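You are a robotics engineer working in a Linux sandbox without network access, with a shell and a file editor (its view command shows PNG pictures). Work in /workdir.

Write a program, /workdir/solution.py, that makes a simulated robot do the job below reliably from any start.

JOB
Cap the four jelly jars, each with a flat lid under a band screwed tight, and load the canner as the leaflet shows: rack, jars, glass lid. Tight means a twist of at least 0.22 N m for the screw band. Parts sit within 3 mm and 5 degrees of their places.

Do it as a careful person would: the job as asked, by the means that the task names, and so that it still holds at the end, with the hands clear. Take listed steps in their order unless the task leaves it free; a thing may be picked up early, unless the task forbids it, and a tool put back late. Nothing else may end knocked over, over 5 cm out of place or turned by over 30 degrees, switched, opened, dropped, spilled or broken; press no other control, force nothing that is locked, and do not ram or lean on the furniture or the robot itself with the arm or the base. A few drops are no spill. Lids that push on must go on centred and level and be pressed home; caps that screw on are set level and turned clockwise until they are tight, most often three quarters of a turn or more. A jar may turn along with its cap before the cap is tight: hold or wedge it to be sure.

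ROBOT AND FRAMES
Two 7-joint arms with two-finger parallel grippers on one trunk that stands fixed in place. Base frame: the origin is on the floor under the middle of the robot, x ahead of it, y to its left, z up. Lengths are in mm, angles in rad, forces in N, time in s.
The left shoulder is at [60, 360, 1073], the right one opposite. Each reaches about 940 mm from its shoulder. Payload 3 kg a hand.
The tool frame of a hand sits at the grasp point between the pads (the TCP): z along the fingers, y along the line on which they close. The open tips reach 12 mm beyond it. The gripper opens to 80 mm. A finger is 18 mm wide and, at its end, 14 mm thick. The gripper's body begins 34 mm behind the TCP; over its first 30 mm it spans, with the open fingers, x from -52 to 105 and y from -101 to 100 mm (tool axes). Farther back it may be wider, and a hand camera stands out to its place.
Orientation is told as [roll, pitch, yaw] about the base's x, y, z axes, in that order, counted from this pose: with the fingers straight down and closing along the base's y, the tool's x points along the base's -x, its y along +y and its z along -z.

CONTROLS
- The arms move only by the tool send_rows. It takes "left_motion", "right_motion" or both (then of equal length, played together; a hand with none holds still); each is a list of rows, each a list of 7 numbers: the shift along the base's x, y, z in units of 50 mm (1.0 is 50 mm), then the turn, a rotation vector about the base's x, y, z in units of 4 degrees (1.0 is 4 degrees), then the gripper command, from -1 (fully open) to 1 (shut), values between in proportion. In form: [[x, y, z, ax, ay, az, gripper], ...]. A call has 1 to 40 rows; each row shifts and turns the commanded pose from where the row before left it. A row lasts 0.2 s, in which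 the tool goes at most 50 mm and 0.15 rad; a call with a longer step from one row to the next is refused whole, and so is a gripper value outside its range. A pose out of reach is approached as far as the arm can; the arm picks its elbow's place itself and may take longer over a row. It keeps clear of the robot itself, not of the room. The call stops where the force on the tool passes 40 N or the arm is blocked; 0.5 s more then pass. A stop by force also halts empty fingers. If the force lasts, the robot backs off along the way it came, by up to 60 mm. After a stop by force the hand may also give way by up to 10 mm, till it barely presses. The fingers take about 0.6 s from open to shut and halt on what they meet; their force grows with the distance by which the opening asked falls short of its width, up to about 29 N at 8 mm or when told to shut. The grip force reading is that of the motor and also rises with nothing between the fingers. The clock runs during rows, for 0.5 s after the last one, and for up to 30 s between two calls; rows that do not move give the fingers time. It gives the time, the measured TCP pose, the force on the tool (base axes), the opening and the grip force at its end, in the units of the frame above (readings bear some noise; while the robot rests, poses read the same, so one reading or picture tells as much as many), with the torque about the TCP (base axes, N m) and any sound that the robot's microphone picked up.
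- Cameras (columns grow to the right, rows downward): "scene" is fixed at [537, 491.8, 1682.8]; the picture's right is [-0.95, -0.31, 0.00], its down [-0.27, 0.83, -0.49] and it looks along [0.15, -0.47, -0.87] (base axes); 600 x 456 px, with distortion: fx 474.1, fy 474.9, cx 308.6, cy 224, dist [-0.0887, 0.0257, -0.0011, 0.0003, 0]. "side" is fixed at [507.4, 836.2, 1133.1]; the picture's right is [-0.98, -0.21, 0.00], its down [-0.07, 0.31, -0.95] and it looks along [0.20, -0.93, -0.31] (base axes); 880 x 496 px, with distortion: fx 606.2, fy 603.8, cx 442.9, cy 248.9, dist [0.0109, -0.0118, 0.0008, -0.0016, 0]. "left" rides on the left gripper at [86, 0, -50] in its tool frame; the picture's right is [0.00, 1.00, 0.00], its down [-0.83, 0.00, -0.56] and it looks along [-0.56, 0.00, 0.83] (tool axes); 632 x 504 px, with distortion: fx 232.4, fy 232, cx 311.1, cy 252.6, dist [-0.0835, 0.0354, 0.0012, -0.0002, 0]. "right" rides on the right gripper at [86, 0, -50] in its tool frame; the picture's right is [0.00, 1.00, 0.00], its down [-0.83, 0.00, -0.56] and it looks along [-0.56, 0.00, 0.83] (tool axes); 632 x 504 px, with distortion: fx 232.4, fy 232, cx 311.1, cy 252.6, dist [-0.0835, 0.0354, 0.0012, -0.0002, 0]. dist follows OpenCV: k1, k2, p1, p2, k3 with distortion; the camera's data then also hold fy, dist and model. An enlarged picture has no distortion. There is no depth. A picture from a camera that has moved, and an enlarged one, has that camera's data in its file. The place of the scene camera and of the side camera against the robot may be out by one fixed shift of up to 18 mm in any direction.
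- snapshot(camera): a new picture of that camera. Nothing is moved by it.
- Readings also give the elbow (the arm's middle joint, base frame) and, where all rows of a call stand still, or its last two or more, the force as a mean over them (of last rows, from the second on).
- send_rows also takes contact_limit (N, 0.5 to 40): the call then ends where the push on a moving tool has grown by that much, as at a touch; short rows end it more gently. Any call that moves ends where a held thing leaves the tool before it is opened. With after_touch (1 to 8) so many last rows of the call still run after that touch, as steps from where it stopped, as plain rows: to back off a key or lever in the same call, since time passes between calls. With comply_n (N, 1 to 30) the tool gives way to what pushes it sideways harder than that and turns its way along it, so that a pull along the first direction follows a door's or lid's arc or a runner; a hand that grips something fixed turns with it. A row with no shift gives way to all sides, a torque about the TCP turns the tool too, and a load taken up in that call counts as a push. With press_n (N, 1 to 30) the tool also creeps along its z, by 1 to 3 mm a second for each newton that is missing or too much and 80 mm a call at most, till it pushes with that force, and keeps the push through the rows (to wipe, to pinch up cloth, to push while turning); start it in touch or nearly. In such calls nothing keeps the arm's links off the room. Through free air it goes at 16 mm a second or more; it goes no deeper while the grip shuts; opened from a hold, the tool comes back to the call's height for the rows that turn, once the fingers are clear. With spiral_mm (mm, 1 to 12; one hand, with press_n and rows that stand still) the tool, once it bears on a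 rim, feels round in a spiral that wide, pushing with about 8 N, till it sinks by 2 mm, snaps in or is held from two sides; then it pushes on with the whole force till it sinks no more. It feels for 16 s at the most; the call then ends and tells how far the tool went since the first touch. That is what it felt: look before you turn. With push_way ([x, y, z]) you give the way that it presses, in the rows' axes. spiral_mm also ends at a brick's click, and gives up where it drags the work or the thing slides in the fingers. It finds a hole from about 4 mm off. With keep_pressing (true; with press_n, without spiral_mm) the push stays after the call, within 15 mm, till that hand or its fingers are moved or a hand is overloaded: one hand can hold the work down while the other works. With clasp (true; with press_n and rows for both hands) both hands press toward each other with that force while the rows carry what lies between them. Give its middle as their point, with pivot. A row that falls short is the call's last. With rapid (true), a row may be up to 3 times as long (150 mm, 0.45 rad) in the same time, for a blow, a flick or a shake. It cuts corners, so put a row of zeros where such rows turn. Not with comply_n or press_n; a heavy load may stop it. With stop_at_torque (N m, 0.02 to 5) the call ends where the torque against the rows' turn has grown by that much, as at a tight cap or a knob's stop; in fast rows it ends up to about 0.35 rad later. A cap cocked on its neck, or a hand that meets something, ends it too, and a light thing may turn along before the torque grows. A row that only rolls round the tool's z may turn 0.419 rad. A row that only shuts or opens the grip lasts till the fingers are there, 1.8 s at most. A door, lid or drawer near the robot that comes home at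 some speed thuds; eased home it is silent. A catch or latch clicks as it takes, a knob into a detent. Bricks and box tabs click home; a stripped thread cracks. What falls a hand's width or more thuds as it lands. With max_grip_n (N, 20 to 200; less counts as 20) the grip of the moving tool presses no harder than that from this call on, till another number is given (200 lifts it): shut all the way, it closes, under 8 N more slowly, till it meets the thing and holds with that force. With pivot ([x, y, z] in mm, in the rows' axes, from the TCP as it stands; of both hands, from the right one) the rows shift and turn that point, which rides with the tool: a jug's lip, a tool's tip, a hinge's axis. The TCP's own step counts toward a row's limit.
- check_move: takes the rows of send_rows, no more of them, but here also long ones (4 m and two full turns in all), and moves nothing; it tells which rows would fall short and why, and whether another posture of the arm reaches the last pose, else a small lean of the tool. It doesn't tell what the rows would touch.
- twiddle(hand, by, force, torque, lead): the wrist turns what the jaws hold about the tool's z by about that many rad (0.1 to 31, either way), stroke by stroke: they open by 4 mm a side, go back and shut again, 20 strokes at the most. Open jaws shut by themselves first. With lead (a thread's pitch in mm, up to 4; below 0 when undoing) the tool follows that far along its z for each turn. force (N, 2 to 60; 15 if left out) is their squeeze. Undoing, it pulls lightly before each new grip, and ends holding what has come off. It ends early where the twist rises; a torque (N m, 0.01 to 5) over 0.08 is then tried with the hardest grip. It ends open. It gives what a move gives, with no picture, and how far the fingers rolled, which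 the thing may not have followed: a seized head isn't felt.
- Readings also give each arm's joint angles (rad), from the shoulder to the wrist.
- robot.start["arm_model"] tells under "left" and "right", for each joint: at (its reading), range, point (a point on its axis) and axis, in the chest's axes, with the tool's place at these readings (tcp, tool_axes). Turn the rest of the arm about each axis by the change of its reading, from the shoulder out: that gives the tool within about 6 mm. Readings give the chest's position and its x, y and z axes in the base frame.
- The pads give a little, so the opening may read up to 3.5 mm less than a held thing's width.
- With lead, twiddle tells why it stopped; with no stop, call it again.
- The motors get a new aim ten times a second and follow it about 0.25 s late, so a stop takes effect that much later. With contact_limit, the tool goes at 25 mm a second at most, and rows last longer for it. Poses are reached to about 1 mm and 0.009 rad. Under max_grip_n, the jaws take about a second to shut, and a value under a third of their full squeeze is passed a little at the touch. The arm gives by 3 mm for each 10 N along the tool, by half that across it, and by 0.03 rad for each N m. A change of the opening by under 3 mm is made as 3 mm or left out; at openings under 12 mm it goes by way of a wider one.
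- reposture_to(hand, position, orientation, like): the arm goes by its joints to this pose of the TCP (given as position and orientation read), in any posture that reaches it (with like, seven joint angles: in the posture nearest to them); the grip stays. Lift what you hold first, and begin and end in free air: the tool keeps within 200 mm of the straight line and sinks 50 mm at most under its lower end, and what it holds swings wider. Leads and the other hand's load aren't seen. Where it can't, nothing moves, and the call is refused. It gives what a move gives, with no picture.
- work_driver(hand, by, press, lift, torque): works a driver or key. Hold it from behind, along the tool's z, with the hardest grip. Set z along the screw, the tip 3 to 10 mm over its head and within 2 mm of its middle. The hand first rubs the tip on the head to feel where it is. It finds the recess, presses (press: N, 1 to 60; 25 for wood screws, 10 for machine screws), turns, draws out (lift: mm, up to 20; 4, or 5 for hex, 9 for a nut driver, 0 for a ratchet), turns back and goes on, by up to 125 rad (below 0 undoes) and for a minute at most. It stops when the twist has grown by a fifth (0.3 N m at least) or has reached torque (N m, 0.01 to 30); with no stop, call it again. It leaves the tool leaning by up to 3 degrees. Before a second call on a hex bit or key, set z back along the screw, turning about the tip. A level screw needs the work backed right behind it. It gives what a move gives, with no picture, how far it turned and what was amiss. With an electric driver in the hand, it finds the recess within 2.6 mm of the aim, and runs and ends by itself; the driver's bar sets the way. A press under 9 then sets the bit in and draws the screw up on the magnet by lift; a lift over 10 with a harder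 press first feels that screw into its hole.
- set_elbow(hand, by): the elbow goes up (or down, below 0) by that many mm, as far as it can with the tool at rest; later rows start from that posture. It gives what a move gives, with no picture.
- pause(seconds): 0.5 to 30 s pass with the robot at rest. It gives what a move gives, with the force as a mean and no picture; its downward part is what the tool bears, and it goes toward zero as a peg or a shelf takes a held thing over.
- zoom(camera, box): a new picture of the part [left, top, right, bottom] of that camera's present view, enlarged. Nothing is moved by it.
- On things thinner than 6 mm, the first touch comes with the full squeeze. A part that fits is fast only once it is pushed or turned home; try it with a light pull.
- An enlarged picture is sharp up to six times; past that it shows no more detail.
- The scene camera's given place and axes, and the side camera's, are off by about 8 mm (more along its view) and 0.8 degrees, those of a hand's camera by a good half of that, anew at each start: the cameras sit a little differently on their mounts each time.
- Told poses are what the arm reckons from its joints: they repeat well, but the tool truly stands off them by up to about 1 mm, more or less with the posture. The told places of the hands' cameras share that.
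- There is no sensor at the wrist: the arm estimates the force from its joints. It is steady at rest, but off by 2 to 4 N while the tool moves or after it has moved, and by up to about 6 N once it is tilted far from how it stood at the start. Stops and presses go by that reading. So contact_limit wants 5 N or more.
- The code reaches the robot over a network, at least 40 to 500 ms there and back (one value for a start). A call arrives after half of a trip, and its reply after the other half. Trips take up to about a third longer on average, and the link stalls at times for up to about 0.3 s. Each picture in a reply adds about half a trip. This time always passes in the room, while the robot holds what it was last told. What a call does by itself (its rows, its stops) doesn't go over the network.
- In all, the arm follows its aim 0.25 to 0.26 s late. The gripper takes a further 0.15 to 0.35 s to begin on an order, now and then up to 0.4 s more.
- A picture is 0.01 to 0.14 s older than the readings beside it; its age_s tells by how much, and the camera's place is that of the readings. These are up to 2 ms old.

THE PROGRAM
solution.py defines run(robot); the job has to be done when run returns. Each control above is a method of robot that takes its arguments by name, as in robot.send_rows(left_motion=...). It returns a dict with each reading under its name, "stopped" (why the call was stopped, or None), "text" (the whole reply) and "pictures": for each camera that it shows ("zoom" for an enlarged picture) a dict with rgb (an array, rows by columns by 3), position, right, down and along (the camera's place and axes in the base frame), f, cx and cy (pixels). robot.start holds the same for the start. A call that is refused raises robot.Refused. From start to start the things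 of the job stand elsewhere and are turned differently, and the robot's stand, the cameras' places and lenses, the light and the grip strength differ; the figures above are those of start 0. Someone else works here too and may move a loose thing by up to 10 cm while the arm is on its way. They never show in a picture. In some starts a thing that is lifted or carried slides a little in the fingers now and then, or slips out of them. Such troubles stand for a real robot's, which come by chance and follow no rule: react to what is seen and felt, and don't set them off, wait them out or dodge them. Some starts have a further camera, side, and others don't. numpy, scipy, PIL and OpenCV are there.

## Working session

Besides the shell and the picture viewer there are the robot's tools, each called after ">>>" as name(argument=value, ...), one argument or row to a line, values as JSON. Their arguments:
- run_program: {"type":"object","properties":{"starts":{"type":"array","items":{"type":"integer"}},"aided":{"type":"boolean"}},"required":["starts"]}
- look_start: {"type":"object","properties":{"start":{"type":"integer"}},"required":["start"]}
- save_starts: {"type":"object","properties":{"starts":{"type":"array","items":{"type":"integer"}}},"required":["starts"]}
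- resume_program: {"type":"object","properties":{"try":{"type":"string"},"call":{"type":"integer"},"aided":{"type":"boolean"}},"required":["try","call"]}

Start 0 reads:
time: 0.0
left_position: [520.8, 390.8, 1079.4]
left_orientation: [0.0, 0.002, 0.0]
left_wrist_force: [0.0, 0.0, 0.0]
left_moment: [0.0, 0.0, 0.0]
left_width: 80.0
left_gripper_force: 0.1
left_joint angles: [-0.058, -0.264, -0.009, 2.337, -0.002, 1.068, -0.065]
left_elbow: [57.8, 360.9, 1400.0]
right_position: [478.7, -78.9, 1054.6]
right_orientation: [0.0, 0.0, 0.002]
right_wrist_force: [0.0, 0.0, 0.0]
right_moment: [0.0, 0.0, 0.0]
right_width: 80.0
right_gripper_force: 0.1
right_joint angles: [0.494, -0.11, 0.096, 2.243, 0.012, 1.009, 0.581]
right_elbow: [97.0, -331.0, 1395.8]
chest position: [0.1, 0.3, 1072.9]
chest axes: [[1.0, -0.0004, 0.0], [0.0004, 1.0, 0.0], [0.0, 0.0, 1.0]]
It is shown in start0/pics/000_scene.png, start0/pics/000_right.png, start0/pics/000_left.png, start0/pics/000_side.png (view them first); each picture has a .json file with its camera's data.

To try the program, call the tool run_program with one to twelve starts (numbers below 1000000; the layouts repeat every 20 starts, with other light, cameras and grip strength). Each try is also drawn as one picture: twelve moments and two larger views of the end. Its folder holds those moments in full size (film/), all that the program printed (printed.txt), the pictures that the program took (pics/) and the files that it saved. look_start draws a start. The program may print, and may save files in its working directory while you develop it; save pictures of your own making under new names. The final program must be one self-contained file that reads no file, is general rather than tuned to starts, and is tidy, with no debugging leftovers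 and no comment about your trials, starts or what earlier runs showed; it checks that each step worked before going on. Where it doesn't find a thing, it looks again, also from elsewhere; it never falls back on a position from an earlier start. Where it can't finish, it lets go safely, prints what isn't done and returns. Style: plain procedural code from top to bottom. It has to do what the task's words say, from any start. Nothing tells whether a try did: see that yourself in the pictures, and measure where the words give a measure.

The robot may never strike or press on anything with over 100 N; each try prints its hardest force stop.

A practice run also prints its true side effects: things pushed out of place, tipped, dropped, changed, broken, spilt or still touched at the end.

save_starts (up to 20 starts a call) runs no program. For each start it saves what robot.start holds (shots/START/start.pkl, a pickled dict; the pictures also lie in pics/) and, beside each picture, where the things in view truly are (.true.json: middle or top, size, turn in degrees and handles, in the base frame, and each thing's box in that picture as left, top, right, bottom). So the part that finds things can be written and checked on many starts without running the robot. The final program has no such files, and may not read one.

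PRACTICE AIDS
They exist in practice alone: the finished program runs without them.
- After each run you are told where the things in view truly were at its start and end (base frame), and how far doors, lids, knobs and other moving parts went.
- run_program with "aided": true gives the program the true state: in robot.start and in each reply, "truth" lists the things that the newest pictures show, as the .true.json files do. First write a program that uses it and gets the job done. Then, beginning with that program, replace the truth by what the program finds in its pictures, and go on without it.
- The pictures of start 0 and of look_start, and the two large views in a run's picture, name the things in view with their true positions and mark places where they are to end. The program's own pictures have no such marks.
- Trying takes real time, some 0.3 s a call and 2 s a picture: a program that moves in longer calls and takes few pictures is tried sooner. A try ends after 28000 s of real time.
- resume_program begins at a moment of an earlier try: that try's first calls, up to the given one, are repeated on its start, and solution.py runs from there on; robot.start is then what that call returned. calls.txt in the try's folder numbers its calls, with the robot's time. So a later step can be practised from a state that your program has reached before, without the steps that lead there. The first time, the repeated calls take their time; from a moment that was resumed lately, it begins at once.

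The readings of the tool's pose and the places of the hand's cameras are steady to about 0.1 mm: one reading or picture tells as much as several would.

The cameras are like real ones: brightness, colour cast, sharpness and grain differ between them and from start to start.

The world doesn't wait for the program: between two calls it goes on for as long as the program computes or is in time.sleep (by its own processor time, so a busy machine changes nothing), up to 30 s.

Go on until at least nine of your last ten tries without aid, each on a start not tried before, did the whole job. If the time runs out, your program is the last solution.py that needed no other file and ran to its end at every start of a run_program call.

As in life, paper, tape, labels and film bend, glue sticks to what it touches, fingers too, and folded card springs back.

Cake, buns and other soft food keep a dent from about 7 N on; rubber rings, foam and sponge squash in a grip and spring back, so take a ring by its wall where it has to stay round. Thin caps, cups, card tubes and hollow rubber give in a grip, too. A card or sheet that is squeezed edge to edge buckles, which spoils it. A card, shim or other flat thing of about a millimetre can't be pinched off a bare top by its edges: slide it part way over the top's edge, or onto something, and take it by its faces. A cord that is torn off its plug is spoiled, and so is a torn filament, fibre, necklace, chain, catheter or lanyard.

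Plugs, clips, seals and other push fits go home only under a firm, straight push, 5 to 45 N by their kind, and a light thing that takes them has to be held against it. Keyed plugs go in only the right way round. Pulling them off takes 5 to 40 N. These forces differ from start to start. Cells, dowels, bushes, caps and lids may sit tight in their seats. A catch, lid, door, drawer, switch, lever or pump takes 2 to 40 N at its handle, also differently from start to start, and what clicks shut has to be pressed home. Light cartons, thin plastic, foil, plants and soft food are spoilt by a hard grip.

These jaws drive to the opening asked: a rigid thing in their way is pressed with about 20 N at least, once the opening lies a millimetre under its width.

```bash
cd /workdir; ls -laR . | head -60; cat start0/pics/*.json; nproc; free -g; python3 -c "import cv2, scipy, numpy; print(cv2.__version__, scipy.__version__, numpy.__version__)"
```

```text
.:
total 16
drwxr-xr-x  4 agent agent 4096 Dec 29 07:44 .
drwxr-xr-x 22 root  root  4096 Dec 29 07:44 ..
drwxr-xr-x  2 agent agent 4096 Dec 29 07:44 pics
drwxr-xr-x  3 agent agent 4096 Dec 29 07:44 start0

./pics:
total 8
drwxr-xr-x 2 agent agent 4096 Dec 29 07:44 .
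drwxr-xr-x 4 agent agent 4096 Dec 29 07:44 ..

./start0:
total 12
drwxr-xr-x 3 agent agent 4096 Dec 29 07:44 .
drwxr-xr-x 4 agent agent 4096 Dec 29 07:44 ..
drwxr-xr-x 2 agent agent 4096 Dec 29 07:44 pics

./start0/pics:
total 1976
drwxr-xr-x 2 agent agent   4096 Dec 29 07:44 .
drwxr-xr-x 3 agent agent   4096 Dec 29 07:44 ..
-rw-r--r-- 1 agent agent    274 Jan  1  1970 000_left.json
-rw-r--r-- 1 agent agent 427636 Jan  1  1970 000_left.png
-rw-r--r-- 1 agent agent    271 Jan  1  1970 000_right.json
-rw-r--r-- 1 agent agent 478792 Jan  1  1970 000_right.png
-rw-r--r-- 1 agent agent    276 Jan  1  1970 000_scene.json
-rw-r--r-- 1 agent agent 404257 Jan  1  1970 000_scene.png
-rw-r--r-- 1 agent agent    274 Jan  1  1970 000_side.json
-rw-r--r-- 1 agent agent 680267 Jan  1  1970 000_side.png
{"position": [435.0, 390.9, 1130.0], "right": [-0.0008, 1.0, -0.0015], "down": [0.8269, 0.0015, 0.5623], "along": [0.5623, -0.0009, -0.8269], "f": 232.4, "cx": 311.1, "cy": 252.6, "fy": 232.0, "dist": [-0.0835, 0.0354, 0.0012, -0.0002, 0], "model": "radial", "age_s": 0.029}{"position": [393.5, -78.6, 1104.3], "right": [-0.0017, 1.0, -0.001], "down": [0.8261, 0.002, 0.5635], "along": [0.5635, 0.0001, -0.8261], "f": 232.4, "cx": 311.1, "cy": 252.6, "fy": 232.0, "dist": [-0.0835, 0.0354, 0.0012, -0.0002, 0], "model": "radial", "age_s": 0.043}{"position": [537.0, 491.8, 1682.8], "right": [-0.9509, -0.3094, 0.0], "down": [-0.2689, 0.8266, -0.4943], "along": [0.1529, -0.4701, -0.8693], "f": 474.1, "cx": 308.6, "cy": 224.0, "fy": 474.9, "dist": [-0.0887, 0.0257, -0.0011, 0.0003, 0], "model": "radial", "age_s": 0.061}{"position": [507.4, 836.2, 1133.1], "right": [-0.9779, -0.2093, 0.0], "down": [-0.0653, 0.3051, -0.9501], "along": [0.1988, -0.929, -0.312], "f": 606.2, "cx": 442.9, "cy": 248.9, "fy":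 603.8, "dist": [0.0109, -0.0118, 0.0008, -0.0016, 0], "model": "radial", "age_s": 0.095}2
               total        used        free      shared  buff/cache   available
Mem:               3           0           3           0           0           3
Swap:              0           0           0
4.12.0 1.16.1 2.3.5
```

View /workdir/start0/pics/000_scene.png

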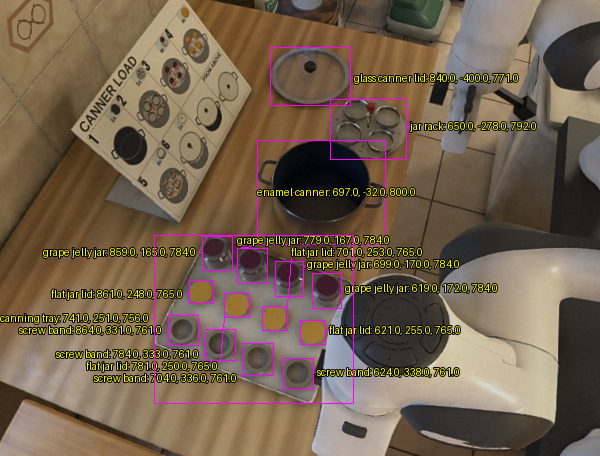

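View /workdir/start0/pics/000_side.png

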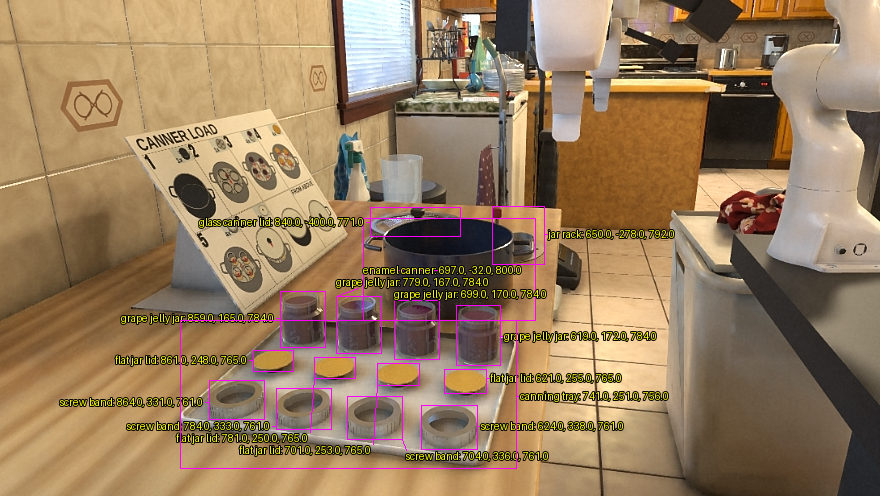

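View /workdir/start0/pics/000_left.png

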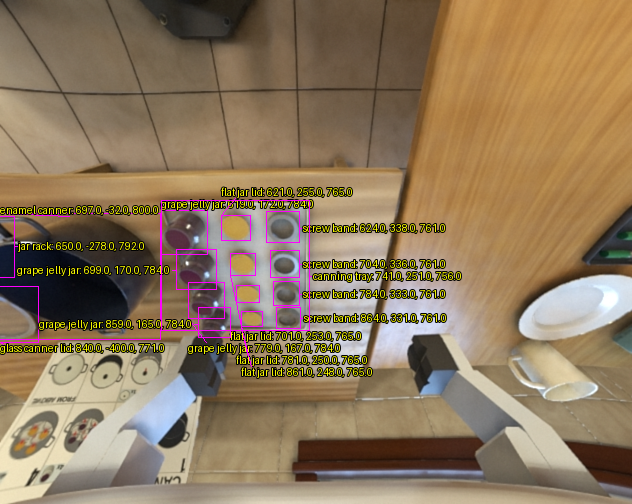

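View /workdir/start0/pics/000_right.png

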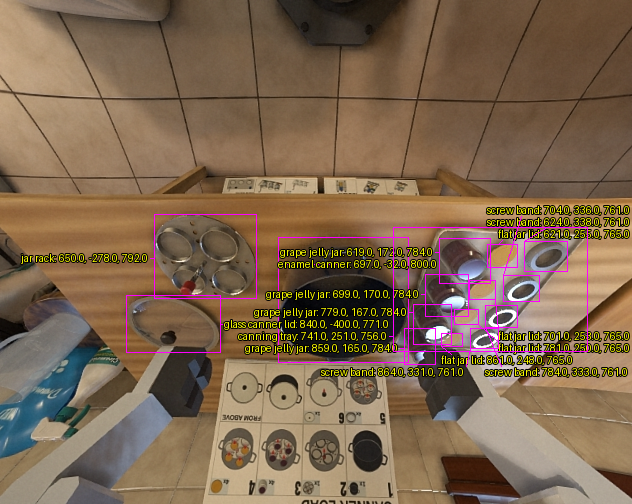

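>>> save_starts(
  starts=[0,1,2,3,4,5,6,7,8,9,10,11,12,13,14,15,16,17,18,19],
)

```text
shots/0: start.pkl, pics/000_scene.true.json, pics/000_right.true.json, pics/000_left.true.json, pics/000_side.true.json
shots/1: start.pkl, pics/000_scene.true.json, pics/000_right.true.json, pics/000_left.true.json, pics/000_side.true.json
shots/2: start.pkl, pics/000_scene.true.json, pics/000_right.true.json, pics/000_left.true.json, pics/000_side.true.json
shots/3: start.pkl, pics/000_scene.true.json, pics/000_right.true.json, pics/000_left.true.json, pics/000_side.true.json
shots/4: start.pkl, pics/000_scene.true.json, pics/000_right.true.json, pics/000_left.true.json, pics/000_side.true.json
shots/5: start.pkl, pics/000_scene.true.json, pics/000_right.true.json, pics/000_left.true.json, pics/000_side.true.json
shots/6: start.pkl, pics/000_scene.true.json, pics/000_right.true.json, pics/000_left.true.json, pics/000_side.true.json
shots/7: start.pkl, pics/000_scene.true.json, pics/000_right.true.json, pics/000_left.true.json, pics/000_side.true.json
shots/8: start.pkl, pics/000_scene.true.json, pics/000_right.true.json, pics/000_left.true.json, pics/000_side.true.json
shots/9: start.pkl, pics/000_scene.true.json, pics/000_right.true.json, pics/000_left.true.json, pics/000_side.true.json
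shots/10: start.pkl, pics/000_scene.true.json, pics/000_right.true.json, pics/000_left.true.json, pics/000_side.true.json
shots/11: start.pkl, pics/000_scene.true.json, pics/000_right.true.json, pics/000_left.true.json, pics/000_side.true.json
shots/12: start.pkl, pics/000_scene.true.json, pics/000_right.true.json, pics/000_left.true.json, pics/000_side.true.json
shots/13: start.pkl, pics/000_scene.true.json, pics/000_right.true.json, pics/000_left.true.json, pics/000_side.true.json
shots/14: start.pkl, pics/000_scene.true.json, pics/000_right.true.json, pics/000_left.true.json, pics/000_side.true.json
shots/15: start.pkl, pics/000_scene.true.json, pics/000_right.true.json, pics/000_left.true.json, pics/000_side.true.json
shots/16: start.pkl, pics/000_scene.true.json, pics/000_right.true.json, pics/000_left.true.json, pics/000_side.true.json
shots/17: start.pkl, pics/000_scene.true.json, pics/000_right.true.json, pics/000_left.true.json, pics/000_side.true.json
shots/18: start.pkl, pics/000_scene.true.json, pics/000_right.true.json, pics/000_left.true.json, pics/000_side.true.json
shots/19: start.pkl, pics/000_scene.true.json, pics/000_right.true.json, pics/000_left.true.json, pics/000_side.true.json
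```

```bash
cd /workdir; ls shots/0 shots/0/pics; cat shots/0/pics/000_scene.true.json; python3 -c "
import pickle
s=pickle.load(open('shots/0/start.pkl','rb'))
for k,v in s.items():
    if k=='pictures':
        for c,p in v.items(): print(c,{a:(b if a!='rgb' else b.shape) for a,b in p.items()})
    else: print(k,repr(v))
"
```

```text
shots/0:
pics
start.pkl

shots/0/pics:
000_left.json
000_left.png
000_left.true.json
000_right.json
000_right.png
000_right.true.json
000_scene.json
000_scene.png
000_scene.true.json
000_side.json
000_side.png
000_side.true.json
{"time_s": 0.0, "things": [{"name": "enamel canner", "centre": [697.0, -32.0, 800.0], "size": [273.0, 204.0, 100.0], "yaw": 3.0, "tilt": 0, "foot_top_z": [750.0, 850.0], "box": [257, 140, 385, 244]}, {"name": "jar rack", "centre": [650.0, -278.0, 792.0], "size": [188.0, 188.0, 84.0], "yaw": -89.0, "tilt": 0, "foot_top_z": [750.0, 834.0], "box": [330, 99, 406, 159]}, {"name": "glass canner lid", "centre": [840.0, -400.0, 771.0], "size": [210.0, 210.0, 43.0], "yaw": -90.0, "tilt": 0, "foot_top_z": [750.0, 793.0], "box": [270, 47, 350, 105]}, {"name": "grape jelly jar", "centre": [619.0, 172.0, 784.0], "size": [56.0, 56.0, 60.0], "yaw": -92.0, "tilt": 0, "foot_top_z": [754.0, 814.0], "box": [312, 273, 341, 308]}, {"name": "flat jar lid", "centre": [621.0, 255.0, 765.0], "size": [49.0, 49.0, 3.0], "yaw": -92.0, "tilt": 0, "foot_top_z": [763.0, 766.0], "box": [300, 320, 325, 344]}, {"name": "grape jelly jar", "centre": [699.0, 170.0, 784.0], "size": [56.0, 56.0, 60.0], "yaw": -92.0, "tilt": 0, "foot_top_z": [754.0, 814.0], "box": [275, 261, 303, 296]}, {"name": "flat jar lid", "centre": [701.0, 253.0, 765.0], "size": [49.0, 49.0, 3.0], "yaw": -92.0, "tilt": 0, "foot_top_z": [763.0, 766.0], "box": [262, 306, 287, 330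]}, {"name": "grape jelly jar", "centre": [779.0, 167.0, 784.0], "size": [56.0, 56.0, 60.0], "yaw": -92.0, "tilt": 0, "foot_top_z": [754.0, 814.0], "box": [237, 248, 267, 283]}, {"name": "flat jar lid", "centre": [781.0, 250.0, 765.0], "size": [49.0, 49.0, 3.0], "yaw": -92.0, "tilt": 0, "foot_top_z": [763.0, 766.0], "box": [224, 293, 249, 317]}, {"name": "grape jelly jar", "centre": [859.0, 165.0, 784.0], "size": [56.0, 56.0, 60.0], "yaw": -92.0, "tilt": 0, "foot_top_z": [754.0, 814.0], "box": [202, 236, 232, 270]}, {"name": "flat jar lid", "centre": [861.0, 248.0, 765.0], "size": [49.0, 49.0, 3.0], "yaw": -92.0, "tilt": 0, "foot_top_z": [763.0, 766.0], "box": [189, 280, 213, 303]}, {"name": "screw band", "centre": [624.0, 338.0, 761.0], "size": [56.0, 56.0, 14.0], "yaw": -92.0, "tilt": 0, "foot_top_z": [754.0, 768.0], "box": [283, 358, 313, 389]}, {"name": "screw band", "centre": [704.0, 336.0, 761.0], "size": [56.0, 56.0, 14.0], "yaw": -92.0, "tilt": 0, "foot_top_z": [754.0, 768.0], "box": [243, 343, 273, 375]}, {"name": "screw band", "centre": [784.0, 333.0, 761.0], "size": [56.0, 56.0, 14.0], "yaw": -92.0, "tilt": 0, "foot_top_z": [754.0, 768.0], "box": [205, 329, 235, 360]}, {"name": "screw band", "centre": [864.0, 331.0, 761.0], "size": [56.0, 56.0, 14.0], "yaw": -92.0, "tilt": 0, "foot_top_z": [754.0, 768.0], "box": [168, 315, 198, 345]}, {"name": "canning tray", "centre": [741.0, 251.0, 756.0], "size": [255.0, 330.0, 13.0], "yaw": -92.0, "tilt": 0, "foot_top_z": [750.0, 763.0], "box": [154, 235, 353, 403]}]}stopped None
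text 'time: 0.0\nleft_position: [520.8, 390.8, 1079.4]\nleft_orientation: [0.0, 0.002, 0.0]\nleft_wrist_force: [0.0, 0.0, 0.0]\nleft_moment: [0.0, 0.0, 0.0]\nleft_width: 80.0\nleft_gripper_force: 0.1\nleft_joint angles: [-0.058, -0.264, -0.009, 2.337, -0.002, 1.068, -0.065]\nleft_elbow: [57.8, 360.9, 1400.0]\nright_position: [478.7, -78.9, 1054.6]\nright_orientation: [0.0, 0.0, 0.002]\nright_wrist_force: [0.0, 0.0, 0.0]\nright_moment: [0.0, 0.0, 0.0]\nright_width: 80.0\nright_gripper_force: 0.1\nright_joint angles: [0.494, -0.11, 0.096, 2.243, 0.012, 1.009, 0.581]\nright_elbow: [97.0, -331.0, 1395.8]\nchest position: [0.1, 0.3, 1072.9]\nchest axes: [[1.0, -0.0004, 0.0], [0.0004, 1.0, 0.0], [0.0, 0.0, 1.0]]'
time 0.0
left_position [520.8, 390.8, 1079.4]
left_orientation [0.0, 0.002, 0.0]
left_wrist_force [0.0, 0.0, 0.0]
left_moment [0.0, 0.0, 0.0]
left_width 80.0
left_gripper_force 0.1
left_joint angles [-0.058, -0.264, -0.009, 2.337, -0.002, 1.068, -0.065]
left_elbow [57.8, 360.9, 1400.0]
right_position [478.7, -78.9, 1054.6]
right_orientation [0.0, 0.0, 0.002]
right_wrist_force [0.0, 0.0, 0.0]
right_moment [0.0, 0.0, 0.0]
right_width 80.0
right_gripper_force 0.1
right_joint angles [0.494, -0.11, 0.096, 2.243, 0.012, 1.009, 0.581]
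right_elbow [97.0, -331.0, 1395.8]
chest position [0.1, 0.3, 1072.9]
chest axes [[1.0, -0.0004, 0.0], [0.0004, 1.0, 0.0], [0.0, 0.0, 1.0]]
scene {'position': array([ 537. ,  491.8, 1682.8]), 'right': array([-0.9509, -0.3094,  0.    ]), 'down': array([-0.2689,  0.8266, -0.4943]), 'along': array([ 0.1529, -0.4701, -0.8693]), 'f': 474.1, 'cx': 308.6, 'cy': 224.0, 'fy': 474.9, 'dist': array([-0.0887,  0.0257, -0.0011,  0.0003,  0.    ]), 'model': 'radial', 'age_s': 0.061, 'rgb': (456, 600, 3)}
right {'position': array([ 393.5,  -78.6, 1104.3]), 'right': array([-0.0017,  1.    , -0.001 ]), 'down': array([0.8261, 0.002 , 0.5635]), 'along': array([ 5.635e-01,  1.000e-04, -8.261e-01]), 'f': 232.4, 'cx': 311.1, 'cy': 252.6, 'fy': 232.0, 'dist': array([-0.0835,  0.0354,  0.0012, -0.0002,  0.    ]), 'model': 'radial', 'age_s': 0.043, 'rgb': (504, 632, 3)}
left {'position': array([ 435. ,  390.9, 1130. ]), 'right': array([-8.0e-04,  1.0e+00, -1.5e-03]), 'down': array([0.8269, 0.0015, 0.5623]), 'along': array([ 0.5623, -0.0009, -0.8269]), 'f': 232.4, 'cx': 311.1, 'cy': 252.6, 'fy': 232.0, 'dist': array([-0.0835,  0.0354,  0.0012, -0.0002,  0.    ]), 'model': 'radial', 'age_s': 0.029, 'rgb': (504, 632, 3)}
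side {'position': array([ 507.4,  836.2, 1133.1]), 'right': array([-0.9779, -0.2093,  0.    ]), 'down': array([-0.0653,  0.3051, -0.9501]), 'along': array([ 0.1988, -0.929 , -0.312 ]), 'f': 606.2, 'cx': 442.9, 'cy': 248.9, 'fy': 603.8, 'dist': array([ 0.0109, -0.0118,  0.0008, -0.0016,  0.    ]), 'model': 'radial', 'age_s': 0.095, 'rgb': (496, 880, 3)}
arm_model {'left': {'at': [-0.05794, -0.26302, -0.0089, 2.33752, -0.00227, 1.06814, -0.0651], 'range': [[-2.86234, 2.86234], [-1.72788, 1.72788], [-2.86234, 2.86234], [0.10472, 3.03687], [-2.86234, 2.86234], [-0.57596, 3.12414], [-3.64774, 2.07694]], 'point': [[60.0, 360.0, 0.0], [60.0, 360.0, 0.0], [-22.0, 355.2, 305.1], [57.4, 360.6, 326.6], [432.8, 385.3, 213.5], [432.8, 385.3, 213.5], [520.5, 391.0, 106.4]], 'axis': [[0.0, 0.0, -1.0], [-0.0578, 0.9983, 0.0], [0.2596, 0.015, -0.9656], [-0.0664, 0.9978, -0.0023], [-0.874, -0.057, 0.4826], [-0.0653, 0.9979, -0.0004], [0.0009, 0.0004, 1.0]], 'slides': [False, False, False, False, False, False, False], 'tcp': [520.4, 390.9, 6.4], 'tool_axes': [[-1.0, -0.0003, 0.0009], [-0.0003, 1.0, -0.0004], [-0.0009, -0.0004, -1.0]]}, 'right': {'at': [0.4941, -0.11065, 0.09547, 2.24222, 0.01169, 1.00915, 0.58137], 'range': [[-2.86234, 2.86234], [-1.72788, 1.72788], [-2.86234, 2.86234], [0.10472, 3.03687], [-2.86234, 2.86234], [-0.57596, 3.12414], [-3.64774, 2.07694]], 'point': [[60.0, -360.0, 0.0], [60.0, -360.0, 0.0], [29.3, -376.5, 314.1], [97.4, -330.9, 323.1], [405.0, -127.1, 188.6], [405.0, -127.1, 188.6], [478.6, -78.7, 81.6]], 'axis': [[0.0, 0.0, 1.0], [-0.4743, 0.8804, 0.0], [-0.0972, -0.0524, 0.9939], [-0.5555, 0.8315, -0.0105], [0.707, 0.4657, -0.5322], [-0.5503, 0.8349, -0.0006], [0.0006, -0.0003, -1.0]], 'slides': [False, False, False, False, False, False, False], 'tcp': [478.6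, -78.7, -18.4], 'tool_axes': [[-1.0, -0.0014, -0.0006], [-0.0014, 1.0, -0.0003], [0.0006, -0.0003, -1.0]]}}
```

```bash
cd /workdir; cat > tools_list.py <<'E'
import json,pickle,glob
for s in range(20):
    st=pickle.load(open(f'shots/{s}/start.pkl','rb'))
    print('==',s,list(st['pictures']),st['left_position'],st['right_position'],st['chest position'], [ (c,p['rgb'].shape[:2],round(p['f']),p['position'].round().tolist()) for c,p in st['pictures'].items() if c in('scene','side')])
    T={}
    for f in glob.glob(f'shots/{s}/pics/*.true.json'):
        for t in json.load(open(f))['things']:
            T[(t['name'],tuple(t['centre']))]=t
    names=sorted(set(k[0] for k in T))
    for n in names:
        L=[t for k,t in T.items() if k[0]==n]
        print('  ',n,L[0]['size'],L[0]['foot_top_z'],[(int(t['centre'][0]),int(t['centre'][1]),int(t['yaw'])) for t in L], L[0].get('handles',''))
E
python3 tools_list.py
```

```text
== 0 ['scene', 'right', 'left', 'side'] [520.8, 390.8, 1079.4] [478.7, -78.9, 1054.6] [0.1, 0.3, 1072.9] [('scene', (456, 600), 474, [537.0, 492.0, 1683.0]), ('side', (496, 880), 606, [507.0, 836.0, 1133.0])]
   canning tray [255.0, 330.0, 13.0] [750.0, 763.0] [(741, 251, -92)] 
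   enamel canner [273.0, 204.0, 100.0] [750.0, 850.0] [(697, -32, 3)] 
   flat jar lid [49.0, 49.0, 3.0] [763.0, 766.0] [(621, 255, -92), (701, 253, -92), (781, 250, -92), (861, 248, -92)] 
   glass canner lid [210.0, 210.0, 43.0] [750.0, 793.0] [(840, -400, -90)] 
   grape jelly jar [56.0, 56.0, 60.0] [754.0, 814.0] [(619, 172, -92), (699, 170, -92), (779, 167, -92), (859, 165, -92)] 
   jar rack [188.0, 188.0, 84.0] [750.0, 834.0] [(650, -278, -89)] 
   screw band [56.0, 56.0, 14.0] [754.0, 768.0] [(624, 338, -92), (704, 336, -92), (784, 333, -92), (864, 331, -92)] 
== 1 ['scene', 'right', 'left', 'side'] [468.9, 338.3, 1111.2] [538.5, -95.4, 1038.0] [0.1, -0.0, 1073.0] [('scene', (456, 600), 481, [427.0, -795.0, 1490.0]), ('side', (496, 880), 665, [-243.0, 758.0, 1319.0])]
   enamel canner [273.0, 204.0, 100.0] [750.0, 850.0] [(685, -30, 0)] 
   flat jar lid [49.0, 49.0, 3.0] [763.0, 766.0] [(612, 242, -88), (692, 245, -88), (772, 248, -88), (852, 251, -88)] 
   glass canner lid [210.0, 210.0, 43.0] [750.0, 793.0] [(840, -400, -90)] 
   grape jelly jar [56.0, 56.0, 60.0] [754.0, 814.0] [(615, 159, -88), (695, 162, -88), (775, 165, -88), (855, 168, -88)] 
   jar rack [188.0, 188.0, 84.0] [750.0, 834.0] [(665, -250, -90)] 
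   screw band [56.0, 56.0, 14.0] [754.0, 768.0] [(609, 324, -88), (689, 328, -88), (768, 331, -88), (848, 334, -88)] 
== 2 ['scene', 'right', 'left', 'side'] [466.6, 299.0, 1108.1] [480.6, -62.9, 1017.1] [0.2, -0.2, 1073.2] [('scene', (456, 600), 479, [387.0, -768.0, 1500.0]), ('side', (496, 880), 665, [65.0, 1484.0, 1256.0])]
   canning tray [255.0, 330.0, 13.0] [750.0, 763.0] [(736, 266, -91)] 
   enamel canner [273.0, 204.0, 100.0] [750.0, 850.0] [(771, 14, 2)] 
   flat jar lid [49.0, 49.0, 3.0] [763.0, 766.0] [(616, 269, -91), (696, 267, -91), (776, 265, -91), (856, 264, -91)] 
   glass canner lid [210.0, 210.0, 43.0] [750.0, 793.0] [(840, -400, -90)] 
   grape jelly jar [56.0, 56.0, 60.0] [754.0, 814.0] [(614, 186, -91), (694, 184, -91), (774, 182, -91), (854, 181, -91)] 
   jar rack [188.0, 188.0, 84.0] [750.0, 834.0] [(646, -258, -93)] 
   screw band [56.0, 56.0, 14.0] [754.0, 768.0] [(617, 352, -91), (697, 350, -91), (777, 348, -91), (857, 347, -91)] 
== 3 ['scene', 'right', 'left', 'side'] [519.5, 436.3, 1031.5] [602.6, -116.5, 1049.4] [0.1, -0.0, 1073.1] [('scene', (456, 600), 567, [1063.0, 742.0, 1876.0]), ('side', (496, 880), 665, [414.0, 841.0, 1092.0])]
   canning tray [255.0, 330.0, 13.0] [750.0, 763.0] [(736, 252, -85)] 
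   enamel canner [273.0, 204.0, 100.0] [750.0, 850.0] [(725, -18, -3)] 
   flat jar lid [49.0, 49.0, 3.0] [763.0, 766.0] [(617, 241, -85), (697, 249, -85), (776, 256, -85), (856, 264, -85)] 
   glass canner lid [210.0, 210.0, 43.0] [750.0, 793.0] [(840, -400, -90)] 
   grape jelly jar [56.0, 56.0, 60.0] [754.0, 814.0] [(625, 158, -85), (705, 166, -85), (784, 174, -85), (864, 181, -85)] 
   jar rack [188.0, 188.0, 84.0] [750.0, 834.0] [(648, -267, -91)] 
   screw band [56.0, 56.0, 14.0] [754.0, 768.0] [(609, 324, -85), (689, 331, -85), (768, 339, -85), (848, 346, -85)] 
== 4 ['scene', 'right', 'left', 'side'] [544.4, 318.6, 1070.5] [482.3, -54.9, 1028.3] [-0.1, -0.0, 1073.1] [('scene', (456, 600), 567, [423.0, 838.0, 1821.0]), ('side', (496, 880), 634, [246.0, -799.0, 1321.0])]
   canning tray [255.0, 330.0, 13.0] [750.0, 763.0] [(746, 254, -95)] 
   enamel canner [273.0, 204.0, 100.0] [750.0, 850.0] [(732, -36, 0)] 
   flat jar lid [49.0, 49.0, 3.0] [763.0, 766.0] [(626, 265, -95), (706, 258, -95), (785, 250, -95), (865, 242, -95)] 
   glass canner lid [210.0, 210.0, 43.0] [750.0, 793.0] [(840, -400, -90)] 
   grape jelly jar [56.0, 56.0, 60.0] [754.0, 814.0] [(618, 183, -95), (698, 175, -95), (777, 167, -95), (857, 160, -95)] 
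   jar rack [188.0, 188.0, 84.0] [750.0, 834.0] [(648, -265, -87)] 
   screw band [56.0, 56.0, 14.0] [754.0, 768.0] [(634, 348, -95), (714, 340, -95), (793, 333, -95), (873, 325, -95)] 
== 5 ['scene', 'right', 'left', 'side'] [521.0, 335.6, 1083.7] [557.9, -92.8, 1017.4] [0.1, 0.1, 1073.0] [('scene', (456, 600), 567, [143.0, -1418.0, 1810.0]), ('side', (496, 880), 665, [380.0, 1123.0, 1288.0])]
   canning tray [255.0, 330.0, 13.0] [750.0, 763.0] [(736, 240, -91)] 
   enamel canner [273.0, 204.0, 100.0] [750.0, 850.0] [(694, -24, 1)] 
   flat jar lid [49.0, 49.0, 3.0] [763.0, 766.0] [(616, 242, -91), (696, 240, -91), (776, 239, -91), (856, 238, -91)] 
   glass canner lid [210.0, 210.0, 43.0] [750.0, 793.0] [(840, -400, -90)] 
   grape jelly jar [56.0, 56.0, 60.0] [754.0, 814.0] [(615, 159, -91), (695, 157, -91), (775, 156, -91), (855, 155, -91)] 
   jar rack [188.0, 188.0, 84.0] [750.0, 834.0] [(653, -265, -96)] 
   screw band [56.0, 56.0, 14.0] [754.0, 768.0] [(617, 325, -91), (697, 323, -91), (777, 322, -91), (857, 321, -91)] 
== 6 ['scene', 'right', 'left', 'side'] [452.6, 326.8, 1034.9] [673.4, -154.4, 1080.7] [-0.0, -0.1, 1073.1] [('scene', (456, 600), 567, [282.0, -1050.0, 1681.0]), ('side', (496, 880), 567, [609.0, 783.0, 1281.0])]
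   canning tray [255.0, 330.0, 13.0] [750.0, 763.0] [(739, 231, -89)] 
   enamel canner [273.0, 204.0, 100.0] [750.0, 850.0] [(720, -33, 2)] 
   flat jar lid [49.0, 49.0, 3.0] [763.0, 766.0] [(619, 230, -89), (699, 231, -89), (779, 232, -89), (859, 233, -89)] 
   glass canner lid [210.0, 210.0, 43.0] [750.0, 793.0] [(840, -400, -90)] 
   grape jelly jar [56.0, 56.0, 60.0] [754.0, 814.0] [(620, 147, -89), (700, 148, -89), (780, 149, -89), (860, 150, -89)] 
   jar rack [188.0, 188.0, 84.0] [750.0, 834.0] [(657, -260, -91)] 
   screw band [56.0, 56.0, 14.0] [754.0, 768.0] [(618, 313, -89), (698, 314, -89), (778, 315, -89), (858, 316, -89)] 
== 7 ['scene', 'right', 'left', 'side'] [565.6, 385.2, 1043.7] [407.8, -43.5, 1074.7] [0.1, -0.1, 1072.9] [('scene', (456, 600), 436, [508.0, -594.0, 1699.0]), ('side', (496, 880), 665, [-409.0, 1733.0, 1571.0])]
   canning tray [255.0, 330.0, 13.0] [750.0, 763.0] [(752, 257, -90)] 
   enamel canner [273.0, 204.0, 100.0] [750.0, 850.0] [(734, 3, -3)] 
   flat jar lid [49.0, 49.0, 3.0] [763.0, 766.0] [(632, 257, -90), (712, 257, -90), (792, 257, -90), (872, 258, -90)] 
   glass canner lid [210.0, 210.0, 43.0] [750.0, 793.0] [(844, -398, -89)] 
   grape jelly jar [56.0, 56.0, 60.0] [754.0, 814.0] [(632, 174, -90), (712, 174, -90), (792, 174, -90), (872, 175, -90)] 
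   jar rack [188.0, 188.0, 84.0] [750.0, 834.0] [(657, -250, -92)] 
   screw band [56.0, 56.0, 14.0] [754.0, 768.0] [(631, 340, -90), (711, 340, -90), (791, 340, -90), (871, 341, -90)] 
== 8 ['scene', 'right', 'left', 'side'] [475.9, 265.4, 1028.1] [639.9, -161.7, 1082.5] [0.2, -0.1, 1072.9] [('scene', (456, 600), 567, [172.0, -645.0, 1500.0]), ('side', (496, 880), 665, [190.0, 708.0, 1142.0])]
   canning tray [255.0, 330.0, 13.0] [750.0, 763.0] [(739, 245, -91)] 
   enamel canner [273.0, 204.0, 100.0] [750.0, 850.0] [(763, -15, -2)] 
   flat jar lid [49.0, 49.0, 3.0] [763.0, 766.0] [(619, 247, -91), (699, 246, -91), (779, 244, -91), (859, 242, -91)] 
   glass canner lid [210.0, 210.0, 43.0] [750.0, 793.0] [(840, -400, -90)] 
   grape jelly jar [56.0, 56.0, 60.0] [754.0, 814.0] [(618, 164, -91), (698, 163, -91), (778, 161, -91), (858, 159, -91)] 
   jar rack [188.0, 188.0, 84.0] [750.0, 834.0] [(656, -275, -88)] 
   screw band [56.0, 56.0, 14.0] [754.0, 768.0] [(621, 330, -91), (701, 328, -91), (781, 327, -91), (861, 325, -91)] 
== 9 ['scene', 'right', 'left', 'side'] [436.9, 270.4, 1015.7] [406.4, -58.4, 1085.7] [0.1, -0.0, 1072.9] [('scene', (456, 600), 482, [590.0, 530.0, 1660.0]), ('side', (496, 880), 665, [136.0, 1047.0, 1281.0])]
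   canning tray [255.0, 330.0, 13.0] [750.0, 763.0] [(737, 258, -92)] 
   enamel canner [273.0, 204.0, 100.0] [750.0, 850.0] [(727, -24, 0)] 
   flat jar lid [49.0, 49.0, 3.0] [763.0, 766.0] [(617, 263, -92), (697, 260, -92), (777, 257, -92), (857, 254, -92)] 
   glass canner lid [210.0, 210.0, 43.0] [750.0, 793.0] [(840, -400, -90)] 
   grape jelly jar [56.0, 56.0, 60.0] [754.0, 814.0] [(614, 180, -92), (694, 177, -92), (774, 174, -92), (854, 171, -92)] 
   jar rack [188.0, 188.0, 84.0] [750.0, 834.0] [(650, -252, -86)] 
   screw band [56.0, 56.0, 14.0] [754.0, 768.0] [(620, 346, -92), (700, 343, -92), (780, 340, -92), (860, 337, -92)] 
== 10 ['scene', 'right', 'left', 'side'] [480.5, 385.0, 1069.5] [546.2, -103.0, 1019.9] [-0.0, -0.1, 1073.1] [('scene', (456, 600), 488, [515.0, 474.0, 1686.0]), ('side', (496, 880), 577, [533.0, 819.0, 1196.0])]
   canning tray [255.0, 330.0, 13.0] [750.0, 763.0] [(732, 249, -92)] 
   enamel canner [273.0, 204.0, 100.0] [750.0, 850.0] [(737, -25, -6)] 
   flat jar lid [49.0, 49.0, 3.0] [763.0, 766.0] [(612, 253, -92), (692, 250, -92), (772, 248, -92), (852, 245, -92)] 
   glass canner lid [210.0, 210.0, 43.0] [750.0, 793.0] [(840, -400, -90)] 
   grape jelly jar [56.0, 56.0, 60.0] [754.0, 814.0] [(609, 170, -92), (689, 167, -92), (769, 165, -92), (849, 162, -92)] 
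   jar rack [188.0, 188.0, 84.0] [750.0, 834.0] [(650, -257, -92)] 
   screw band [56.0, 56.0, 14.0] [754.0, 768.0] [(614, 336, -92), (694, 333, -92), (774, 331, -92), (854, 328, -92)] 
== 11 ['scene', 'right', 'left', 'side'] [532.0, 394.3, 1051.8] [635.2, -120.6, 1045.0] [-0.2, 0.1, 1073.1] [('scene', (456, 600), 452, [1204.0, 472.0, 1517.0]), ('side', (496, 880), 605, [488.0, 844.0, 1166.0])]
   canning tray [255.0, 330.0, 13.0] [750.0, 763.0] [(739, 267, -88)] 
   enamel canner [273.0, 204.0, 100.0] [750.0, 850.0] [(705, -20, -3)] 
   flat jar lid [49.0, 49.0, 3.0] [763.0, 766.0] [(619, 262, -88), (699, 265, -88), (779, 268, -88), (859, 271, -88)] 
   glass canner lid [210.0, 210.0, 43.0] [750.0, 793.0] [(840, -400, -90)] 
   grape jelly jar [56.0, 56.0, 60.0] [754.0, 814.0] [(623, 179, -88), (703, 182, -88), (782, 185, -88), (862, 188, -88)] 
   jar rack [188.0, 188.0, 84.0] [750.0, 834.0] [(659, -263, -89)] 
   screw band [56.0, 56.0, 14.0] [754.0, 768.0] [(616, 345, -88), (696, 348, -88), (776, 351, -88), (856, 354, -88)] 
== 12 ['scene', 'right', 'left', 'side'] [553.7, 328.9, 1018.7] [406.4, -57.8, 1091.2] [-0.1, 0.1, 1073.1] [('scene', (456, 600), 567, [224.0, -1424.0, 1832.0]), ('side', (496, 880), 656, [202.0, -786.0, 1304.0])]
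   canning tray [255.0, 330.0, 13.0] [750.0, 763.0] [(745, 271, -95)] 
   enamel canner [273.0, 204.0, 100.0] [750.0, 850.0] [(745, -24, -3)] 
   flat jar lid [49.0, 49.0, 3.0] [763.0, 766.0] [(625, 282, -95), (705, 274, -95), (784, 267, -95), (864, 260, -95)] 
   glass canner lid [210.0, 210.0, 43.0] [750.0, 793.0] [(843, -402, -89)] 
   grape jelly jar [56.0, 56.0, 60.0] [754.0, 814.0] [(618, 199, -95), (697, 192, -95), (777, 184, -95), (857, 177, -95)] 
   jar rack [188.0, 188.0, 84.0] [750.0, 834.0] [(654, -251, -84)] 
   screw band [56.0, 56.0, 14.0] [754.0, 768.0] [(633, 364, -95), (712, 357, -95), (792, 350, -95), (872, 342, -95)] 
== 13 ['scene', 'right', 'left', 'side'] [507.8, 330.5, 1054.2] [528.2, -93.0, 1080.4] [0.0, 0.1, 1073.1] [('scene', (456, 600), 480, [435.0, -814.0, 1454.0]), ('side', (496, 880), 665, [467.0, 1182.0, 1155.0])]
   canning tray [255.0, 330.0, 13.0] [750.0, 763.0] [(740, 254, -88)] 
   enamel canner [273.0, 204.0, 100.0] [750.0, 850.0] [(773, -20, 4)] 
   flat jar lid [49.0, 49.0, 3.0] [763.0, 766.0] [(621, 250, -88), (700, 252, -88), (780, 255, -88), (860, 258, -88)] 
   glass canner lid [210.0, 210.0, 43.0] [750.0, 793.0] [(840, -400, -90)] 
   grape jelly jar [56.0, 56.0, 60.0] [754.0, 814.0] [(623, 167, -88), (703, 170, -88), (783, 172, -88), (863, 175, -88)] 
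   jar rack [188.0, 188.0, 84.0] [750.0, 834.0] [(654, -271, -88)] 
   screw band [56.0, 56.0, 14.0] [754.0, 768.0] [(618, 333, -88), (698, 335, -88), (778, 338, -88), (857, 341, -88)] 
== 14 ['scene', 'right', 'left', 'side'] [452.6, 295.4, 1113.9] [480.5, -68.4, 1045.1] [0.1, 0.1, 1072.9] [('scene', (456, 600), 478, [481.0, 674.0, 1518.0]), ('side', (496, 880), 665, [38.0, -666.0, 1283.0])]
   enamel canner [273.0, 204.0, 100.0] [750.0, 850.0] [(730, -26, -2)] 
   flat jar lid [49.0, 49.0, 3.0] [763.0, 766.0] [(614, 287, -93), (694, 283, -93), (774, 279, -93), (854, 275, -93)] 
   glass canner lid [210.0, 210.0, 43.0] [750.0, 793.0] [(840, -400, -90)] 
   grape jelly jar [56.0, 56.0, 60.0] [754.0, 814.0] [(610, 204, -93), (690, 200, -93), (770, 196, -93), (850, 192, -93)] 
   jar rack [188.0, 188.0, 84.0] [750.0, 834.0] [(649, -273, -92)] 
   screw band [56.0, 56.0, 14.0] [754.0, 768.0] [(618, 370, -93), (698, 366, -93), (778, 362, -93), (858, 358, -93)] 
== 15 ['scene', 'right', 'left', 'side'] [572.3, 382.9, 1087.6] [580.1, -104.3, 1105.7] [-0.0, -0.0, 1072.9] [('scene', (456, 600), 567, [-218.0, -1175.0, 1824.0]), ('side', (496, 880), 665, [469.0, 794.0, 1230.0])]
   canning tray [255.0, 330.0, 13.0] [750.0, 763.0] [(732, 246, -92)] 
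   enamel canner [273.0, 204.0, 100.0] [750.0, 850.0] [(747, -26, 0)] 
   flat jar lid [49.0, 49.0, 3.0] [763.0, 766.0] [(612, 249, -92), (692, 247, -92), (772, 245, -92), (852, 243, -92)] 
   glass canner lid [210.0, 210.0, 43.0] [750.0, 793.0] [(840, -400, -90)] 
   grape jelly jar [56.0, 56.0, 60.0] [754.0, 814.0] [(610, 166, -92), (690, 164, -92), (770, 162, -92), (850, 160, -92)] 
   jar rack [188.0, 188.0, 84.0] [750.0, 834.0] [(646, -274, -94)] 
   screw band [56.0, 56.0, 14.0] [754.0, 768.0] [(615, 332, -92), (695, 330, -92), (775, 328, -92), (854, 326, -92)] 
== 16 ['scene', 'right', 'left', 'side'] [422.7, 326.3, 1123.1] [662.2, -203.7, 1090.5] [0.0, 0.0, 1073.0] [('scene', (456, 600), 482, [460.0, 636.0, 1507.0]), ('side', (496, 880), 665, [190.0, 1086.0, 1176.0])]
   enamel canner [273.0, 204.0, 100.0] [750.0, 850.0] [(730, -24, 3)] 
   flat jar lid [49.0, 49.0, 3.0] [763.0, 766.0] [(626, 248, -94), (706, 243, -94), (786, 238, -94), (866, 233, -94)] 
   glass canner lid [210.0, 210.0, 43.0] [750.0, 793.0] [(840, -400, -90)] 
   grape jelly jar [56.0, 56.0, 60.0] [754.0, 814.0] [(621, 165, -94), (701, 160, -94), (781, 155, -94), (860, 150, -94)] 
   jar rack [188.0, 188.0, 84.0] [750.0, 834.0] [(652, -254, -91)] 
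   screw band [56.0, 56.0, 14.0] [754.0, 768.0] [(631, 330, -94), (711, 325, -94), (791, 320, -94), (871, 315, -94)] 
== 17 ['scene', 'right', 'left', 'side'] [600.8, 349.1, 1048.6] [573.0, -118.8, 1097.1] [-0.0, 0.1, 1073.0] [('scene', (456, 600), 479, [790.0, 567.0, 1618.0]), ('side', (496, 880), 665, [-23.0, 914.0, 1358.0])]
   canning tray [255.0, 330.0, 13.0] [750.0, 763.0] [(749, 248, -92)] 
   enamel canner [273.0, 204.0, 100.0] [750.0, 850.0] [(740, -31, -1)] 
   flat jar lid [49.0, 49.0, 3.0] [763.0, 766.0] [(629, 253, -92), (709, 250, -92), (789, 246, -92), (868, 243, -92)] 
   glass canner lid [210.0, 210.0, 43.0] [750.0, 793.0] [(840, -400, -90)] 
   grape jelly jar [56.0, 56.0, 60.0] [754.0, 814.0] [(625, 170, -92), (705, 167, -92), (785, 163, -92), (865, 160, -92)] 
   jar rack [188.0, 188.0, 84.0] [750.0, 834.0] [(645, -277, -90)] 
   screw band [56.0, 56.0, 14.0] [754.0, 768.0] [(632, 336, -92), (712, 332, -92), (792, 329, -92), (872, 326, -92)] 
== 18 ['scene', 'right', 'left', 'side'] [591.0, 362.8, 1108.8] [482.1, -58.8, 1029.9] [0.1, 0.0, 1073.1] [('scene', (456, 600), 479, [457.0, -802.0, 1480.0]), ('side', (496, 880), 625, [135.0, 604.0, 1302.0])]
   canning tray [255.0, 330.0, 13.0] [750.0, 763.0] [(748, 264, -89)] 
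   enamel canner [273.0, 204.0, 100.0] [750.0, 850.0] [(739, -26, -1)] 
   flat jar lid [49.0, 49.0, 3.0] [763.0, 766.0] [(628, 261, -89), (708, 263, -89), (788, 264, -89), (868, 266, -89)] 
   glass canner lid [210.0, 210.0, 43.0] [750.0, 793.0] [(840, -400, -90)] 
   grape jelly jar [56.0, 56.0, 60.0] [754.0, 814.0] [(629, 178, -89), (709, 180, -89), (789, 181, -89), (869, 183, -89)] 
   jar rack [188.0, 188.0, 84.0] [750.0, 834.0] [(646, -244, -91)] 
   screw band [56.0, 56.0, 14.0] [754.0, 768.0] [(626, 344, -89), (706, 346, -89), (786, 347, -89), (866, 349, -89)] 
== 19 ['scene', 'right', 'left', 'side'] [530.6, 301.4, 1095.7] [633.8, -148.2, 1027.7] [-0.0, 0.0, 1073.0] [('scene', (456, 600), 479, [691.0, 726.0, 1401.0]), ('side', (496, 880), 665, [127.0, 999.0, 1307.0])]
   canning tray [255.0, 330.0, 13.0] [750.0, 763.0] [(751, 235, -90)] 
   enamel canner [273.0, 204.0, 100.0] [750.0, 850.0] [(732, -26, 0)] 
   flat jar lid [49.0, 49.0, 3.0] [763.0, 766.0] [(631, 234, -90), (711, 234, -90), (791, 235, -90), (871, 235, -90)] 
   glass canner lid [210.0, 210.0, 43.0] [750.0, 793.0] [(840, -400, -90)] 
   grape jelly jar [56.0, 56.0, 60.0] [754.0, 814.0] [(631, 151, -90), (711, 151, -90), (791, 152, -90), (871, 152, -90)] 
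   jar rack [188.0, 188.0, 84.0] [750.0, 834.0] [(654, -248, -93)] 
   screw band [56.0, 56.0, 14.0] [754.0, 768.0] [(631, 317, -90), (711, 317, -90), (791, 318, -90), (871, 318, -90)] 
```

```bash
cd /workdir; mkdir -p v; python3 -c "
import cv2,numpy as np
for cam,name in (('scene','sc'),('right','ri'),('left','le')):
  for part in range(2):
    ims=[cv2.resize(cv2.imread(f'shots/{s}/pics/000_{cam}.png'),(480,380)) for s in range(part*10,part*10+10)]
    ims+= [np.zeros_like(ims[0])]*2
    cv2.imwrite(f'v/{name}{part}.png',np.vstack([np.hstack(ims[i*4:i*4+4]) for i in range(3)]))
"
```

```text
(no output)
```

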